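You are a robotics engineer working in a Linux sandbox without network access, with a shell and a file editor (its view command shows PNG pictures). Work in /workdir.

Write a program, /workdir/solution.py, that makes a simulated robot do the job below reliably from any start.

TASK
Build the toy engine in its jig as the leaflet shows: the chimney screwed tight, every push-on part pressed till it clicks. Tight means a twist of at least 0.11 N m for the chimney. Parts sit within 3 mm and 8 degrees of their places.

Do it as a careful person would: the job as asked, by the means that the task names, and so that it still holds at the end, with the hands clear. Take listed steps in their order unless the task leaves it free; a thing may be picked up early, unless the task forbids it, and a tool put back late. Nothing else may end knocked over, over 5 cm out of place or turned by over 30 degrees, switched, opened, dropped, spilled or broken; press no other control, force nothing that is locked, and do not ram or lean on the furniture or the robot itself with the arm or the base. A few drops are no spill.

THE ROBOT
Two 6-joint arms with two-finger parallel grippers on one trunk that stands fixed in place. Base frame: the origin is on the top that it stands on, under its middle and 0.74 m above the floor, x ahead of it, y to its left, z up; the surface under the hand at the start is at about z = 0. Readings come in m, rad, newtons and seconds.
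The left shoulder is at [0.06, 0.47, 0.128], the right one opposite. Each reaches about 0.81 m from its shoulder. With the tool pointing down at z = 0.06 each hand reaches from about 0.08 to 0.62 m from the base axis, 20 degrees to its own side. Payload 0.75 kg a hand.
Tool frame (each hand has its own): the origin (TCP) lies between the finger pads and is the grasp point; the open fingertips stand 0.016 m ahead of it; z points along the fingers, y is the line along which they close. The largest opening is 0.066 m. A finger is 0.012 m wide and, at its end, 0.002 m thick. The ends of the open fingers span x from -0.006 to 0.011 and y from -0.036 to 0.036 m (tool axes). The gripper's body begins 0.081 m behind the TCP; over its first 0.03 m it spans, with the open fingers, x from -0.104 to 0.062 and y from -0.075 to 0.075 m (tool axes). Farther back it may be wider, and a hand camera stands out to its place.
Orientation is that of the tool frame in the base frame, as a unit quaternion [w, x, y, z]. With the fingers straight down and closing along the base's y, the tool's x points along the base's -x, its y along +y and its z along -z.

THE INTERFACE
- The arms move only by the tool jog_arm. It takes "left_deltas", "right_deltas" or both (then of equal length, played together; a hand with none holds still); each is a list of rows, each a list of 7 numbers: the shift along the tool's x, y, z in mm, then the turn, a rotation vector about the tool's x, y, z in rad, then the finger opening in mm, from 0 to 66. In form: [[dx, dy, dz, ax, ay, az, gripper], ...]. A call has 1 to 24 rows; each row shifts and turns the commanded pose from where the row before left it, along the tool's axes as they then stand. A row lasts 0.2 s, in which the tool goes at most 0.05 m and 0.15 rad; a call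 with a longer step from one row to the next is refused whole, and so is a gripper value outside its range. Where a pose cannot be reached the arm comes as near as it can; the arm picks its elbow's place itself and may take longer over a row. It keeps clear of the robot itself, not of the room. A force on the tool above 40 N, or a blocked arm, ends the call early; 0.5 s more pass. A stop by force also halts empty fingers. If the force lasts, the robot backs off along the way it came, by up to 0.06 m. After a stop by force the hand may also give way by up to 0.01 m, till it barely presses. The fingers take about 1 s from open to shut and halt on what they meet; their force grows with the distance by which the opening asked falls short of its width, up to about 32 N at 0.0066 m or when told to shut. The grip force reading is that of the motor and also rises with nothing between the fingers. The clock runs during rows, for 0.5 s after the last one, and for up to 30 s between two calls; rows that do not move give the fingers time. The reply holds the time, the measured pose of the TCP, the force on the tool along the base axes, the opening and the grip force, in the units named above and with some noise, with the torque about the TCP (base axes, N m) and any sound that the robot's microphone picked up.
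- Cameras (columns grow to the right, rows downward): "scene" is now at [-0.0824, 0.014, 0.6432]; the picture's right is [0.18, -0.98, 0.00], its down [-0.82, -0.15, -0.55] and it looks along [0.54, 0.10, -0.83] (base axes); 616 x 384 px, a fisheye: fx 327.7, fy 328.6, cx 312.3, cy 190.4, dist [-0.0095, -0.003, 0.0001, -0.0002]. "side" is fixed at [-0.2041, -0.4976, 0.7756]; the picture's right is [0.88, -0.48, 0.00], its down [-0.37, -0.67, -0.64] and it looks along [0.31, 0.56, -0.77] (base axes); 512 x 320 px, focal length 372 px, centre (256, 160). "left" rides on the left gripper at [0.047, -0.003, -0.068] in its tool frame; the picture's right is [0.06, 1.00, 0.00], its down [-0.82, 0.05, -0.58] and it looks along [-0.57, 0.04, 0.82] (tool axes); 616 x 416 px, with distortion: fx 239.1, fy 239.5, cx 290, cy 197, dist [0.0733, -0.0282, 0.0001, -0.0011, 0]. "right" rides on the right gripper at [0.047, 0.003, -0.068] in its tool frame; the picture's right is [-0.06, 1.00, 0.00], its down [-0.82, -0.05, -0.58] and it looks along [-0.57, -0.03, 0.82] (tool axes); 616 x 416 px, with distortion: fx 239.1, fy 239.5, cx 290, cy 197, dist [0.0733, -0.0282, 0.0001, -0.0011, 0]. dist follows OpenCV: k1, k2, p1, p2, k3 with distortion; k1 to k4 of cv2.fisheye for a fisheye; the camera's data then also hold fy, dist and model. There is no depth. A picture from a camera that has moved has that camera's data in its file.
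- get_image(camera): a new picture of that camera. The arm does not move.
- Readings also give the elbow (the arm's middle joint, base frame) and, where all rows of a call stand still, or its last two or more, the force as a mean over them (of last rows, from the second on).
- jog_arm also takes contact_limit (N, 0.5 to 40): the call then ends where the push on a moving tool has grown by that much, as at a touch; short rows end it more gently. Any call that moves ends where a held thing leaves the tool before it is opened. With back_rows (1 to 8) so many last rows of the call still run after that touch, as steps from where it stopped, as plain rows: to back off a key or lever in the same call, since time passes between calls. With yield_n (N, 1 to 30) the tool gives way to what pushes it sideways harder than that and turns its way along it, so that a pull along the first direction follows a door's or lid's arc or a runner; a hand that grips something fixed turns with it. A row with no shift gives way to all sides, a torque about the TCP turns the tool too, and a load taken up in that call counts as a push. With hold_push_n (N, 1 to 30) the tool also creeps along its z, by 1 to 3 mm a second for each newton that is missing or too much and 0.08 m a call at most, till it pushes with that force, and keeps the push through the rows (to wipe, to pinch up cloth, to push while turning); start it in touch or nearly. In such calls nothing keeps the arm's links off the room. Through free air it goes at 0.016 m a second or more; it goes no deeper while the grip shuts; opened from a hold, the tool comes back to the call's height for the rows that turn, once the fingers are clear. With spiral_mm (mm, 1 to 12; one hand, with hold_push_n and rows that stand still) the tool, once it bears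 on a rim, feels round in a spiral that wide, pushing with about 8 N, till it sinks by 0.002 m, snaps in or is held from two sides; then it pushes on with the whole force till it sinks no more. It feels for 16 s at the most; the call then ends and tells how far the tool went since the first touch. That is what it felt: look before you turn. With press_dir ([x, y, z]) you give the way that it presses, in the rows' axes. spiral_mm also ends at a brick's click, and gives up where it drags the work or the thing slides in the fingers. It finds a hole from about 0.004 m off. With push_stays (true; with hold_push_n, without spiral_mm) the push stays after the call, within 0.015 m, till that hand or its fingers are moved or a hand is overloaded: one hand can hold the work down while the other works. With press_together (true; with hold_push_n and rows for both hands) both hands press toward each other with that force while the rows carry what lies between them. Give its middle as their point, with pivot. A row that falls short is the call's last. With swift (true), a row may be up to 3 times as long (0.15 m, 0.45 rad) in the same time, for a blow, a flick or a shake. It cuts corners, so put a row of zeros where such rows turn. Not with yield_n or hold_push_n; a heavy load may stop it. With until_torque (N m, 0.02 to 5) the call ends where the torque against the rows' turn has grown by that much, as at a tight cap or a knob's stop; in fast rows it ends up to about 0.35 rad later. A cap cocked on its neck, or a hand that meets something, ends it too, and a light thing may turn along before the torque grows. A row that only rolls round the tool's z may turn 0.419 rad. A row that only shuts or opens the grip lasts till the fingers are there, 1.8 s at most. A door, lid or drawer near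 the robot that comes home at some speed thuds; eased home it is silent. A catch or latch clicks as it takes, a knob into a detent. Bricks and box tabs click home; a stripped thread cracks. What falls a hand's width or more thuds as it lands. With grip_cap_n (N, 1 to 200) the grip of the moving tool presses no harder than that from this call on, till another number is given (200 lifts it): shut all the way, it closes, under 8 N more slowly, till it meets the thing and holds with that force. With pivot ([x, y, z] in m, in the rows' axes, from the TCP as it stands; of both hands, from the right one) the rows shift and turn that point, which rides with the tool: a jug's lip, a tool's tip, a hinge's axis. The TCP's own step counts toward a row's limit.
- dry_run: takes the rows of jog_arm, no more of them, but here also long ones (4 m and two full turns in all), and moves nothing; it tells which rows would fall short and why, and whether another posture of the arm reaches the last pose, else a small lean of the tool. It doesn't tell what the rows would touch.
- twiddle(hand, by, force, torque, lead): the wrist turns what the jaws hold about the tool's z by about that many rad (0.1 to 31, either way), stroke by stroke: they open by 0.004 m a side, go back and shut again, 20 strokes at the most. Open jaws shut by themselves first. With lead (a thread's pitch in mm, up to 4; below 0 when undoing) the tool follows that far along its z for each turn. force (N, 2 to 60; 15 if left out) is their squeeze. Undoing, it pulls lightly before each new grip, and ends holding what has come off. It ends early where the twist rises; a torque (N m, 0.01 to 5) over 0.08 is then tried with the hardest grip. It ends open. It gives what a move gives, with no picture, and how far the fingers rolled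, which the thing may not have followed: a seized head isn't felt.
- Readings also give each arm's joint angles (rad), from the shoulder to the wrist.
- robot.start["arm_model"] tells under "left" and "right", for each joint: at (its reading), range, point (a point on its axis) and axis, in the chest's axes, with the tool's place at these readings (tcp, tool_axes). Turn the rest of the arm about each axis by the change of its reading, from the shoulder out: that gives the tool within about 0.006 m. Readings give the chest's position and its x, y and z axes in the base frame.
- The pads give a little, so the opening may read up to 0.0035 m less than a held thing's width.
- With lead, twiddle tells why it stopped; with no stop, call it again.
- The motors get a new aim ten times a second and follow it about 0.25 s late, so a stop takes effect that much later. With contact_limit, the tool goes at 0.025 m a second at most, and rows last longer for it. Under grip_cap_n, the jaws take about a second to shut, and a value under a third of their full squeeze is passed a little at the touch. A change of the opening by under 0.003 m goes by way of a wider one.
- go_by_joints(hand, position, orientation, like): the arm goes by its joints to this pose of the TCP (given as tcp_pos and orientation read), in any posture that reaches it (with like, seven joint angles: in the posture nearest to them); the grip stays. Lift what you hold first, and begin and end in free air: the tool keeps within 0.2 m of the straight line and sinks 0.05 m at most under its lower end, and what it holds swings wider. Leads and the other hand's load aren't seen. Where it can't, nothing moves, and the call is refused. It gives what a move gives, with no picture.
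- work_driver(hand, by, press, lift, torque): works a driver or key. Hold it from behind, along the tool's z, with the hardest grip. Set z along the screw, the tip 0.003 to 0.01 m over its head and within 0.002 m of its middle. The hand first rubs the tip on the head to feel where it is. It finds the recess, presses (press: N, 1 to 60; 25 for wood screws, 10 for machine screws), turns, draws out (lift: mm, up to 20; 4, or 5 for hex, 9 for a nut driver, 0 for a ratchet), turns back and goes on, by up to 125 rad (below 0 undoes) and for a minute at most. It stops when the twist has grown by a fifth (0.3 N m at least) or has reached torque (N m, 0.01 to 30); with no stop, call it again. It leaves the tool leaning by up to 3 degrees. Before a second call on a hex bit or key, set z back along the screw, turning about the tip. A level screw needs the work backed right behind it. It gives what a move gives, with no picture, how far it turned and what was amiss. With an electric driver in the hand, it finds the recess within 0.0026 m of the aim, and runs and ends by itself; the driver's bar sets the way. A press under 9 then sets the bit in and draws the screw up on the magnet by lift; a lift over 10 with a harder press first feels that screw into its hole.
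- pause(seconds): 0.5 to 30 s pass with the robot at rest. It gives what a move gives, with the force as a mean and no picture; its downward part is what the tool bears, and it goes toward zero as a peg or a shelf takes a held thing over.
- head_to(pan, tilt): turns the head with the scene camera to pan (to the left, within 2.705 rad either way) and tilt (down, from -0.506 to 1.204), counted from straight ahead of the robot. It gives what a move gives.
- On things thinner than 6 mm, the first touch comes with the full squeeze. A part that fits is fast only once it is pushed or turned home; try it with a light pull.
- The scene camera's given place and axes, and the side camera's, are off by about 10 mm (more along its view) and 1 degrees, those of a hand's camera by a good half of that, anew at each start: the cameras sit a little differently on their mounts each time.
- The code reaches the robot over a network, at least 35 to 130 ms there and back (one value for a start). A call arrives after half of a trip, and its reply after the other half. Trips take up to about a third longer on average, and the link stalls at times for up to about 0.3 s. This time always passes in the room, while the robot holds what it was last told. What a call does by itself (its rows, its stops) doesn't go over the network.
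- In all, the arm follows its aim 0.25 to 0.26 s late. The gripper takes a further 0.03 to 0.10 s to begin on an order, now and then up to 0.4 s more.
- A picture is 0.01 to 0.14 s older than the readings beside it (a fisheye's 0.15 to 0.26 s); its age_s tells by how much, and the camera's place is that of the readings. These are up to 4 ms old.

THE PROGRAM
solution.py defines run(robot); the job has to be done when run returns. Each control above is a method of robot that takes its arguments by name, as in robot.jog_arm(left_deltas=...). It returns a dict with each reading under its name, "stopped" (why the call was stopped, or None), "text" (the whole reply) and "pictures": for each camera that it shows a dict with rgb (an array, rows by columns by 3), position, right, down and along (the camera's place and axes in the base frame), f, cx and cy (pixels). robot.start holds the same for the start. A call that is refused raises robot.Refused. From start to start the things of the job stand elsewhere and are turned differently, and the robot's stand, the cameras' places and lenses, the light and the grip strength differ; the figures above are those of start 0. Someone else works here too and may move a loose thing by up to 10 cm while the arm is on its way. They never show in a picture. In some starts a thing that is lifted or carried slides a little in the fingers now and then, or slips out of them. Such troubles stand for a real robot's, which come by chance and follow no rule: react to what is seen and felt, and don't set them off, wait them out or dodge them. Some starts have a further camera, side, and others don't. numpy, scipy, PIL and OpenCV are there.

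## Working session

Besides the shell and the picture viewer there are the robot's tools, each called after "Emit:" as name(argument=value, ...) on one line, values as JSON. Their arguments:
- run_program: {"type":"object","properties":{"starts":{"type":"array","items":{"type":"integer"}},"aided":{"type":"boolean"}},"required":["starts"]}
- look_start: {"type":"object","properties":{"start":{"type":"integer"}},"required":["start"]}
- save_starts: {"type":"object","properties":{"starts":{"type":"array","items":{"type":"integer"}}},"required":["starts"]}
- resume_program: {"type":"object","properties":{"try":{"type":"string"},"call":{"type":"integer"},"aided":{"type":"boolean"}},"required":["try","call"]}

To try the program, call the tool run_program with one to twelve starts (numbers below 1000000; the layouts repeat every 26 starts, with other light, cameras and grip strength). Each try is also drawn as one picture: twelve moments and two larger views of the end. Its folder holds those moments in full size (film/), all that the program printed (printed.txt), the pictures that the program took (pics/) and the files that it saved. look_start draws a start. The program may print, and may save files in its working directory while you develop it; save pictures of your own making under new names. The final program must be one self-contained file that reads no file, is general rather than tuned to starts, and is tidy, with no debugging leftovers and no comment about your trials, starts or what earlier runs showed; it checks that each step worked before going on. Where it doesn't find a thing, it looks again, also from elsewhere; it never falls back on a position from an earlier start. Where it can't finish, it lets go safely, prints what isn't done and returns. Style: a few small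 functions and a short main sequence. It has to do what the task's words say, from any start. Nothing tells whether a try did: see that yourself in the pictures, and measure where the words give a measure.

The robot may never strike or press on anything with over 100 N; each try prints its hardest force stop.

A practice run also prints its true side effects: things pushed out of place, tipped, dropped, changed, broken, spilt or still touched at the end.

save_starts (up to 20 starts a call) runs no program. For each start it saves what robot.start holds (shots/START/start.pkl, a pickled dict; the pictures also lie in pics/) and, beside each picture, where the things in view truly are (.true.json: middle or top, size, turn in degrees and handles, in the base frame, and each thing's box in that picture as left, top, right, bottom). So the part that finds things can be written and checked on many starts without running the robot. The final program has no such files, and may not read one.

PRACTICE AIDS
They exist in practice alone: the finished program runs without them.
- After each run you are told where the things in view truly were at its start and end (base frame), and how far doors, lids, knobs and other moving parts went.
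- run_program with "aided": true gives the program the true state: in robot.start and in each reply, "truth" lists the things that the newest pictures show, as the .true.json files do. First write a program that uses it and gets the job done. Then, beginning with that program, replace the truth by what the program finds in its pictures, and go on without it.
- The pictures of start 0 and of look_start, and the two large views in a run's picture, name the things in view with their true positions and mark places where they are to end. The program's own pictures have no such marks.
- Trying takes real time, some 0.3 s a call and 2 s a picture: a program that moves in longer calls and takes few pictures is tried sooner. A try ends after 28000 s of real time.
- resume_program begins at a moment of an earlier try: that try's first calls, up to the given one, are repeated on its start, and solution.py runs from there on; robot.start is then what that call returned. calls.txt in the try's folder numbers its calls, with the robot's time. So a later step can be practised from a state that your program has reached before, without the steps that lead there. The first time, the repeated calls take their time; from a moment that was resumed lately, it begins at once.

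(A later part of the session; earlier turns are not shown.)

```bash
cd /workdir; cat src/c_vision.py
```

```text
# ---------------------------------------------------------------- fitting shapes to pictures

EDGE_NOISE = 1.5  # pixels
SCREENS = [SHAPES[name] for name in ('finger', 'other finger', 'leaflet')]  # these hide what lies behind them
SHOWS = 0.22  # the share of its edges that a picture has to show of a thing


def tint(rgb):
    """Two shares of hue that shading hardly changes, and a little of the brightness."""
    r, g, b = np.moveaxis(np.asarray(rgb, np.float32), -1, 0)
    total = r + g + b + 30
    return np.stack([(r - g) / total, ((r + g) / 2 - b) / total, 0.1 * np.log(np.maximum(total, 10))], -1)


def likeness(tints, colour):
    """How much each tint looks like the colour, be it shaded or blurred into the table's: from 0 to 1."""
    seen, expected = (tints - tint(TABLE)) * (1, 1, 1.5), (tint(colour) - tint(TABLE)) * (1, 1, 1.5)
    size = norm(expected)
    if size == 0:
        return np.exp(-0.5 * norm(seen / (0.025, 0.035, 0.07)) ** 2)
    share = np.clip(seen @ expected / size ** 2, np.clip(0.85 - 0.65 * size, 0.45, 1), 1.4)[..., None]
    slack = (0.02 + 0.12 * share * size + 0.02 * (max(colour) < 60)) * (1, 1, {STEEL: 3.5, GREY: 1.6}.get(colour, 1.2))
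    darkness = np.clip(-seen[..., 2] / 0.04 - 2.6, 0, 1) * (norm(seen[..., :2]) < 0.2)
    return np.maximum(np.exp(-0.5 * norm((seen - share * expected) / slack) ** 2), darkness * (max(colour) < 60))


def balanced(rgb):
    """The picture with its brightness and colour cast set so that the table has its usual colour."""
    few = rgb[::4, ::4]
    for _ in range(2):
        table = norm((tint(few) - tint(TABLE))[..., :2]) < 0.055
        if table.mean() > 0.02:
            gain = (TABLE / np.percentile(few[table], 60, axis=0)).astype(np.float32)
            rgb, few = rgb * gain, few * gain
    return rgb


def sample(image, pixels):
    pixels = pixels.astype(np.float32)
    return cv2.remap(image, pixels[..., 0], pixels[..., 1], cv2.INTER_LINEAR, borderMode=cv2.BORDER_REPLICATE)


class View:
    """A picture with its lens. Points are given in the camera's frame."""

    def __init__(self, picture):
        self.rgb = balanced(picture['rgb'].astype(np.float32))
        self.size = np.array(self.rgb.shape[1::-1])
        self.focal = np.float32([picture['f'], picture.get('fy', picture['f'])])
        self.centre, self.dist = np.float32([picture['cx'], picture['cy']]), np.float32(picture.get('dist', np.zeros(5)))
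        self.fisheye = picture.get('model') == 'fisheye'
        self.given = framed(*(picture[key] for key in ('position', 'right', 'down', 'along')))
        self.pose, self.fingers, self.tints = self.given, [], tint(self.rgb)
        self.resembles = cache(lambda colour: likeness(self.tints, colour).astype(np.float32))
        self.expect([])

    def expect(self, things):
        """Takes note of the known things, given in the base frame, so that they count as background."""
        self.known, covers = seen_from(self, things), defaultdict(lambda: np.zeros(self.rgb.shape[:2], np.uint8))
        for shape, T in self.known:
            for colour, points in [(None, shape.points)] if shape in SCREENS else shape.pieces:
                points = carry(T, points)
                if (points[:, 2] > 10).any():
                    outline = cv2.convexHull(self.project(points[points[:, 2] > 10]).astype(np.int32))
                    cv2.fillConvexPoly(covers[colour], outline, 1)
        self.hidden, self.maps = covers.pop(None, 0) > 0, {}
        self.explained = np.max([0 * self.resembles(TABLE)] + [cv2.dilate(cover, np.ones((7, 7))) * self.resembles(colour)
                                                               for colour, cover in covers.items()], 0)

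    def like(self, colour):
        """How much each pixel looks like a new thing of this colour, or like background if it is the table's."""
        colour = tuple(map(int, colour))
        if colour not in self.maps:
            image = self.resembles(colour)
            image = np.maximum(image, self.explained) if colour == TABLE else image * (1 - 0.85 * self.explained)
            self.maps[colour] = np.where(self.hidden, np.float32(0.15), image)
        return self.maps[colour]

    def project(self, points):
        depth = np.maximum(points[..., 2], 1)
        x, y = points[..., 0] / depth, points[..., 1] / depth
        square, k = x * x + y * y, self.dist
        if self.fisheye:
            radius = np.sqrt(square) + 1e-9
            angle = np.arctan(radius)
            square = angle * angle
            scale = angle * (1 + square * (k[0] + square * (k[1] + square * (k[2] + square * k[3])))) / radius
            u, v = x * scale, y * scale
        else:
            square = np.minimum(square, 3.0)
            scale = 1 + square * (k[0] + square * k[1]) + 2 * k[2] * y + 2 * k[3] * x
            u, v = x * scale + k[3] * square, y * scale + k[2] * square
        return np.stack([u * self.focal[0] + self.centre[0], v * self.focal[1] + self.centre[1]], -1)

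    def shows(self, points, margin=4):
        pixels = self.project(points)
        return (points[..., 2] > 10) & ((pixels > margin) & (pixels < self.size - 1 - margin)).all(-1)


class Edges:
    """The visible edge samples of a rigid group of (shape, pose in the group) at the pose T before the camera."""

    def __init__(self, view, group, T, others=(), most=700):
        found = []
        for member, (shape, inside) in enumerate(group):
            index = shape.facing(inv(T @ inside)[:3, 3])
            found.append(np.c_[carry(inside, shape.points[index]), shape.along[index] @ inside[:3, :3].T,
                               np.full(len(index), member), index])
        found = np.vstack(found)
        found = found[view.shows(carry(T, found[:, :3]))]
        found = found[np.random.default_rng(0).permutation(len(found))[:3 * most]]
        points = carry(T, found[:, :3])
        rays, along = unit(points), found[:, 3:6] @ T[:3, :3].T
        aside = unit(np.cross(rays, along)) * 1.5 / view.focal[0]
        things = [(shape, T @ inside) for shape, inside in group] + list(others)
        met = cast(things, unit(np.vstack([rays, rays - aside, rays + aside])))
        reach, colours, normals = (a.reshape(3, len(rays), *a.shape[1:]) for a in met)
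        colours[reach > 9e3] = TABLE
        change = tint(colours[2]) - tint(colours[1])
        real = (norm(change) > 0.01) | (norm(normals[2] - normals[1]) > 0.5) | (abs(reach[2] - reach[1]) > 4)
        clear = (reach[0] > norm(points) - 0.4) & (reach[1:].min(0) > norm(points) - 5)
        keep = np.flatnonzero(real & clear & (norm(np.cross(rays, along)) > 0.2))[:most]
        self.view, self.points, self.along = view, found[keep, :3], found[keep, 3:6]
        self.member, self.index = found[keep, 6:].astype(int).T
        self.change, self.sides = change[keep], colours[1:, keep]
        self.place(T)

    def place(self, T):
        """Works out each sample's pixel, its normal there and how a small step of the group moves it."""
        points = carry(T, self.points)
        self.pixels = self.view.project(points)
        slopes = np.stack([self.view.project(points + 0.01 * axis) - self.pixels for axis in T[:3, :3].T], -1) / 0.01
        tangent = unit(np.einsum('nij,nj->ni', slopes, self.along))
        self.normal = np.c_[-tangent[:, 1], tangent[:, 0]]
        self.flow = np.concatenate([slopes, np.cross(self.points[:, None], slopes)], -1)
        self.slope = np.einsum('ni,nij->nj', self.normal, self.flow)

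    def agreement(self, before, after):
        """How well a change of colour across each edge agrees with the expected one, from 0 to 1."""
        size = norm(self.change)[:, None]
        agreed = np.einsum('nkc,nc->nk', tint(after) - tint(before), self.change) / (0.25 * size ** 2 + 1e-9)
        return np.where(size > 0.03, np.clip(agreed, 0, 1), 1)

    def match(self, width):
        """For each sample, how far along its normal the picture's edge lies (pixels), and how clear it is."""
        steps = np.arange(-np.ceil(2.5 * width) - 2, np.ceil(2.5 * width) + 2.1, 0.5)
        line = self.pixels[:, None] + steps[:, None] * self.normal[:, None]
        tangent = self.normal[:, None, ::-1] * (1, -1)
        colour = sum(sample(self.view.rgb, line + t * tangent) for t in (-1.3, 0, 1.3)) / 3
        jump = norm(colour[:, 4:-2] - colour[:, 2:-4]) + 0.5 * norm(colour[:, 5:-1] - colour[:, 1:-5])
        contrast = jump / (colour[:, 3:-3].sum(-1) / 3 + 40) * self.agreement(colour[:, :-6], colour[:, 6:])
        left, middle, right = jump[:, :-2], jump[:, 1:-1], jump[:, 2:]
        clearness = ((middle >= left) & (middle > right)) * (contrast ** 2 / (contrast ** 2 + 0.2 ** 2))[:, 1:-1]
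        best = np.arange(len(line)), (clearness * np.exp(-0.5 * (steps[4:-4] / width) ** 2)).argmax(1)
        fine = 0.25 * (right - left)[best] / np.maximum((2 * middle - left - right)[best], 1e-6)
        return steps[4:-4][best[1]] + np.clip(fine, -0.25, 0.25), clearness[best]

    def score(self, moves, blur):
        """How well the picture, blurred, shows these edges after each of many small steps of the group."""
        few = slice(0, 250)
        pixels = self.pixels[few, None] + (self.flow[few] @ moves.T).swapaxes(1, 2)
        image = cv2.GaussianBlur(self.view.tints, (0, 0), 0.7 * blur)
        aside = blur * self.normal[few, None]
        seen = sample(image, pixels + aside) - sample(image, pixels - aside)
        size = norm(self.change[few])[:, None]
        agreed = (seen @ self.change[few, :, None])[..., 0] / (size ** 2 + 1e-9).astype(np.float32)
        return np.where(size > 0.03, np.tanh(2 * agreed), 0.4 * np.tanh(norm(seen) / 0.03)).mean(0)


def search(edges, doubt):
    """The small step of the group, within the covariance doubt, after which its edges show best."""
    random = np.random.default_rng(1)
    root = np.linalg.cholesky(doubt)
    moves = 1.3 * random.standard_normal((1500, 6))
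    gain, axes = np.linalg.eigh(root.T @ edges.slope.T @ edges.slope @ root / len(edges.slope))
    for blur in (3.0, 3.0, 2.0, 1.5, 1.0):
        merit = edges.score(moves @ root.T, blur) - 0.004 * (moves ** 2).sum(1)
        best = moves[np.argsort(-merit)[:30]]
        jitter = np.minimum(0.5 * blur / np.sqrt(gain + 1e-9), 0.4) * random.standard_normal((570, 6)) @ axes.T
        moves = np.vstack([best, np.repeat(best, 19, 0) + jitter])
    return root @ best[0]


class Fit:
    """The pose of a group before the camera, from a guess with the covariance doubt in the group's frame."""

    def __init__(self, view, group, guess, doubt, others=(), wide=True):
        self.pose, self.quality, self.count, self.doubt = guess, 0.0, 0, doubt
        self.sureness, firm = np.zeros((6, 6)), np.linalg.inv(doubt)
        edges = Edges(view, group, guess, others)
        if len(edges.points) >= 15 and wide:
            self.pose = guess @ step(search(edges, doubt))
        for widths in ((3, 2.5, 2), (1.5, 1.2, 1, 1)):
            edges = Edges(view, group, self.pose, others)
            if len(edges.points) < 15:
                return
            for width in widths:
                edges.place(self.pose)
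                offset, clearness = edges.match(width)
                move, off_guess = np.zeros(6), unstep(inv(guess) @ self.pose)
                for _ in range(4):
                    miss = offset - edges.slope @ move
                    weight = clearness / (1 + (miss / (0.5 * width)) ** 2) ** 2
                    self.sureness = (edges.slope.T * weight) @ edges.slope / EDGE_NOISE ** 2
                    pull = edges.slope.T @ (weight * offset) / EDGE_NOISE ** 2
                    move = np.linalg.solve(self.sureness + firm, pull - firm @ off_guess)
                self.pose = self.pose @ step(move)
        self.edges, self.hits, self.count = edges, clearness * np.exp(-0.5 * miss ** 2), len(miss)
        self.telling = np.where(norm(edges.change) > 0.03, 1, 0.2)
        self.quality = np.average(self.hits, weights=self.telling)
        self.doubt = np.linalg.inv(self.sureness + firm)


def seen_from(view, things):
    """Things given in the base frame, and the fingers of a hand's camera, as they lie before the camera."""
    return placed(things, inv(view.pose)) + view.fingers


def doubt_at(T, frame, mm, degrees):
    """What a small step of a frame, with these deviations, does to a thing at T that goes with it."""
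    A = adjoint(inv(T) @ frame)
    return A @ spread(mm, degrees) @ A.T


class Looks:
    """How a group on the table looks from nine sides: coloured points on it and points of the table round it."""

    def __init__(self, group):
        corners = np.vstack([carry(T, shape.corners) for shape, T in group])
        self.group, self.size = group, norm(corners[:, :2]).max()
        self.breadth, self.height = np.ptp(corners[:, :2], axis=0).min(), min(corners[:, 2].max(), 40)
        cell, random, rows = max(1, self.size / 50), np.random.default_rng(0), []
        across = np.arange(-self.size - 30, self.size + 30, cell)
        grid = np.stack(np.meshgrid(across, across, [5000]), -1).reshape(-1, 3)
        for turn, tilt in [(0, 0), *[(turn, 38) for turn in range(0, 360, 45)]]:
            eye = flat(0, 0, self.height / 2, turn * DEG) @ pose(turn=(np.pi - tilt * DEG) * Y) @ flat(0, 0, -5000)
            reach, colours, normals = cast([(shape, inv(eye) @ T) for shape, T in group], unit(grid))
            missed = reach.reshape(len(across), -1) > 9e3
            outside, nearest = distance_transform_edt(missed, cell, return_indices=True)
            points = carry(eye, unit(grid) * reach.reshape(missed.shape)[tuple(nearest)].reshape(-1, 1))
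            colours[missed.ravel()] = TABLE
            usable = np.flatnonzero((~missed | (abs(outside - 5 - cell) < cell)).ravel() & (points[:, 2] < 60))
            _, kinds, counts = np.unique(colours[usable], axis=0, return_inverse=True, return_counts=True)
            steady = np.where(np.isin(colours[:, 0], STEEL + GREY), 0.2 + abs(normals @ eye[2, :3]), 1)  # steep metal mirrors the table
            worth = counts[kinds.ravel()] ** -0.5 * steady[usable]
            rows += [np.r_[points[i], colours[i], -eye[:3, 2]] for i in random.choice(usable, 64, p=worth / worth.sum())]
        self.points, colours, self.sides = np.split(np.float32(rows), 3, axis=1)
        self.palette, kinds = np.unique(colours, axis=0, return_inverse=True)
        self.kinds, self.table = kinds.ravel(), (self.palette == TABLE).all(1)

    def poses(self, view, tries):
        """The poses of tries given as x, y, yaw, a rise toward the camera and two tilts."""
        T, middles = np.tile(np.eye(4), (len(tries), 1, 1)), tries[:, :3] * (1, 1, 0) + self.height / 2 * Z
        T[:, :3, :3] = Rotation.from_euler('ZXY', tries[:, [2, 4, 5]]).as_matrix()
        T[:, :3, 3] = middles + tries[:, 3:4] * unit(view.pose[:3, 3] - middles) - self.height / 2 * T[:, :3, 2]
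        return T

    def merit(self, views, poses):
        """How well the pictures' colours agree with the group at each pose, from 0 to 1."""
        batches, merits = np.array_split(poses, len(poses) // 100 + 1), 1
        for view in views:
            images = np.stack([view.like(colour) for colour in self.palette])
            merits = merits * np.concatenate([self.agreement(view, images, batch) for batch in batches])
        return merits ** (1 / len(views))

    def agreement(self, view, images, poses):
        T = np.float32(inv(view.pose) @ poses)
        points = (T[:, :3].swapaxes(0, 1).reshape(-1, 4) @ np.insert(self.points, 3, 1, axis=1).T).reshape(3, len(T), -1)
        columns, rows = (view.project(np.moveaxis(points, 0, -1)) + 0.5).astype(np.int32).T
        seen = images[self.kinds[:, None], rows.clip(0, view.size[1] - 1), columns.clip(0, view.size[0] - 1)]
        weight = np.exp(-12 * (self.sides @ np.einsum('nij,ni->jn', T[:, :3, :3], unit(T[:, :3, 3])) + 1))
        member = np.eye(len(self.palette), dtype=np.float32)[self.kinds].T
        totals = member @ weight + 1e-12
        shares = np.where(self.table[:, None], 1, totals / totals[~self.table].sum(0))
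        return ((0.1 + 0.9 * (member @ (weight * seen)) / totals) ** shares).prod(0)

    def leaders(self, tries, merits, count):
        """The best tries at different places."""
        best = []
        while len(best) < count and merits.max() > 0:
            best.append(merits.argmax())
            merits = merits * (norm(tries[:, :2] - tries[best[-1], :2]) > 8 + 0.4 * self.size)
        return tries[best]

    def hunches(self, view, middle, radius):
        """Places within radius of middle that have the group's colours, with background round them."""
        def share(colour, mm):
            return cv2.blur(view.like(colour), (1 + 2 * int(mm * view.focal[0] / view.pose[2, 3]),) * 2)[rows, columns]

        tries = np.random.default_rng(0).uniform(-1, 1, (int(radius ** 2 / 3), 6)) * (radius, radius, np.pi, 0, 0, 0)
        tries = tries[norm(tries[:, :2]) < radius] + np.r_[middle[:2], 0, 0, 0, 0]
        centres = carry(inv(view.pose), tries[:, :3] * (1, 1, 0) + self.height / 2 * Z)
        columns, rows = view.project(centres).astype(int).clip(0, view.size - 1).T
        near, far, amounts = self.breadth / 2, self.breadth / 2 + 25, np.bincount(self.kinds) * ~self.table
        apart = (far ** 2 * share(TABLE, far) - near ** 2 * share(TABLE, near)) / (far ** 2 - near ** 2)
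        own = np.prod([(0.03 + share(colour, near)) ** amount for colour, amount in zip(self.palette, amounts / amounts.sum())], 0)
        hope = (own - 0.03) * (0.05 + apart.clip(0, 1) ** 2) * view.shows(centres)
        return self.leaders(tries[hope > 0.003], hope[hope > 0.003], 24) if hope.max() > 0.006 else tries[:0]

    def polish(self, views, tries, count, askew=False):
        """Shifts and turns the tries, and tilts them if they may lie askew, to where the colours agree best."""
        random = np.random.default_rng(0)
        for stride, keep, spun in ((0.25, 20, 240), (0.25, 14, 60), (0.2, 10, 60), (0.2, 8, 10), (0.1, 7, 10), (0.1, 6, 0), (0.04, count, 0)):
            many = 400 if askew else 80
            jitter = stride * random.standard_normal((spun + many, 1, 6)) * (self.size + 5, self.size + 5, 1.5, 40 * askew, askew, askew)
            jitter[:spun, :, 2] += random.integers(1, 16, (spun, 1)) * np.pi / (8 if keep > 8 else 2)
            jitter[spun + many // 3:] *= 10 ** random.uniform(-1.5, 0, (many - many // 3, 1, 6))
            shift = (jitter[..., 0] + 1j * jitter[..., 1]) * np.exp(1j * tries[:, 2])
            moved = tries + jitter
            moved[..., :2] = tries[:, :2] + np.stack([shift.real, shift.imag], -1)
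            tries = np.vstack([tries, *moved]).clip((-1e4, -1e4, -99, 0, -0.8, -0.8), (1e4, 1e4, 99, 70, 0.8, 0.8))
            tries = self.leaders(tries, self.merit(views, self.poses(views[0], tries)), 1 if askew else keep)
        return tries

    def judge(self, views, T, askew=False):
        """Fits the group that lies near the pose T, flat on the table unless askew; gives a score and its pose."""
        doubt, qualities = spread((2 + self.size / 40) * (1 - Z / 2), (8, 8, 7) if askew else (0.5, 0.5, 7)), []
        for view in views:
            doubt = doubt + doubt_at(T, view.pose, (0.7, 0.7, 6 if len(views) == 1 or (askew and not qualities) else 1.5), 0.2)
            fit = Fit(view, self.group, inv(view.pose) @ T, doubt, view.known)
            T, doubt = view.pose @ fit.pose, 4 * fit.doubt
            qualities.append(fit.quality)
        if not askew:
            x, y, _ = view.pose[:3, 3] + (T - view.pose)[:3, 3] * view.pose[2, 3] / (view.pose - T)[2, 3]
            T = flat(x, y, 0, yaw_of(T))
        return np.mean(qualities) * self.merit(views, T[None])[0], T

    def find(self, views, middle, radius, heading=0.0, bias=0.08, count=4, askew=False):
        """Where the group may lie within radius of middle, as (score, pose) pairs, the best first.

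        Turns near to heading are favoured by the share bias. With askew it may also lie on other things.
        """
        view, found = views[0], []
        tries = np.vstack([self.hunches(view, middle, radius) for view in views])
        for place in self.polish(views, tries, count) if len(tries) else ():
            poses = self.poses(view, place + np.outer(range(4), np.eye(6)[2]) * np.pi / 2)
            merits = self.merit(views, poses)
            rivals = [self.judge(views, T) for T in poses[merits > 0.75 * merits.max()]]
            if askew and self.support(view, poses[0]) < 12:
                score, T = self.judge(views, self.poses(view, self.polish(views, place[None], 1, askew))[0], askew)
                rivals.append((score * 0.85 * (self.support(view, T) < 6), T))
            found += best_first((score * (1 + bias * np.cos(yaw_of(T) - heading)), T) for score, T in rivals)[:1]
        return best_first(found)

    def support(self, view, T):
        """How near the group at this pose comes to a known thing."""
        return clearance(carry(inv(view.pose) @ T, self.points[~self.table[self.kinds]]), view.known).min()
```

```bash
cd /workdir && wc -l src/*.py && grep -n "CHECKPOINT" runs/058_start26000/log.txt
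```

```text
  187 src/a_geometry.py
  189 src/b_parts.py
  349 src/c_vision.py
  202 src/d_arm.py
   69 src/e_calibration.py
  252 src/f_bench.py
  389 src/g_work.py
  116 src/h_main.py
 1753 total
48:[70] CHECKPOINT before chassis real 110 cpu 23 sim 86
82:[132] CHECKPOINT before geared wheelset real 209 cpu 46 sim 194
109:[173] CHECKPOINT before wheelset real 252 cpu 49 sim 247
136:[213] CHECKPOINT before wheelset real 295 cpu 52 sim 300
163:[252] CHECKPOINT before motor real 338 cpu 55 sim 351
188:[288] CHECKPOINT before weight real 377 cpu 58 sim 397
213:[326] CHECKPOINT before cell real 419 cpu 63 sim 449
```

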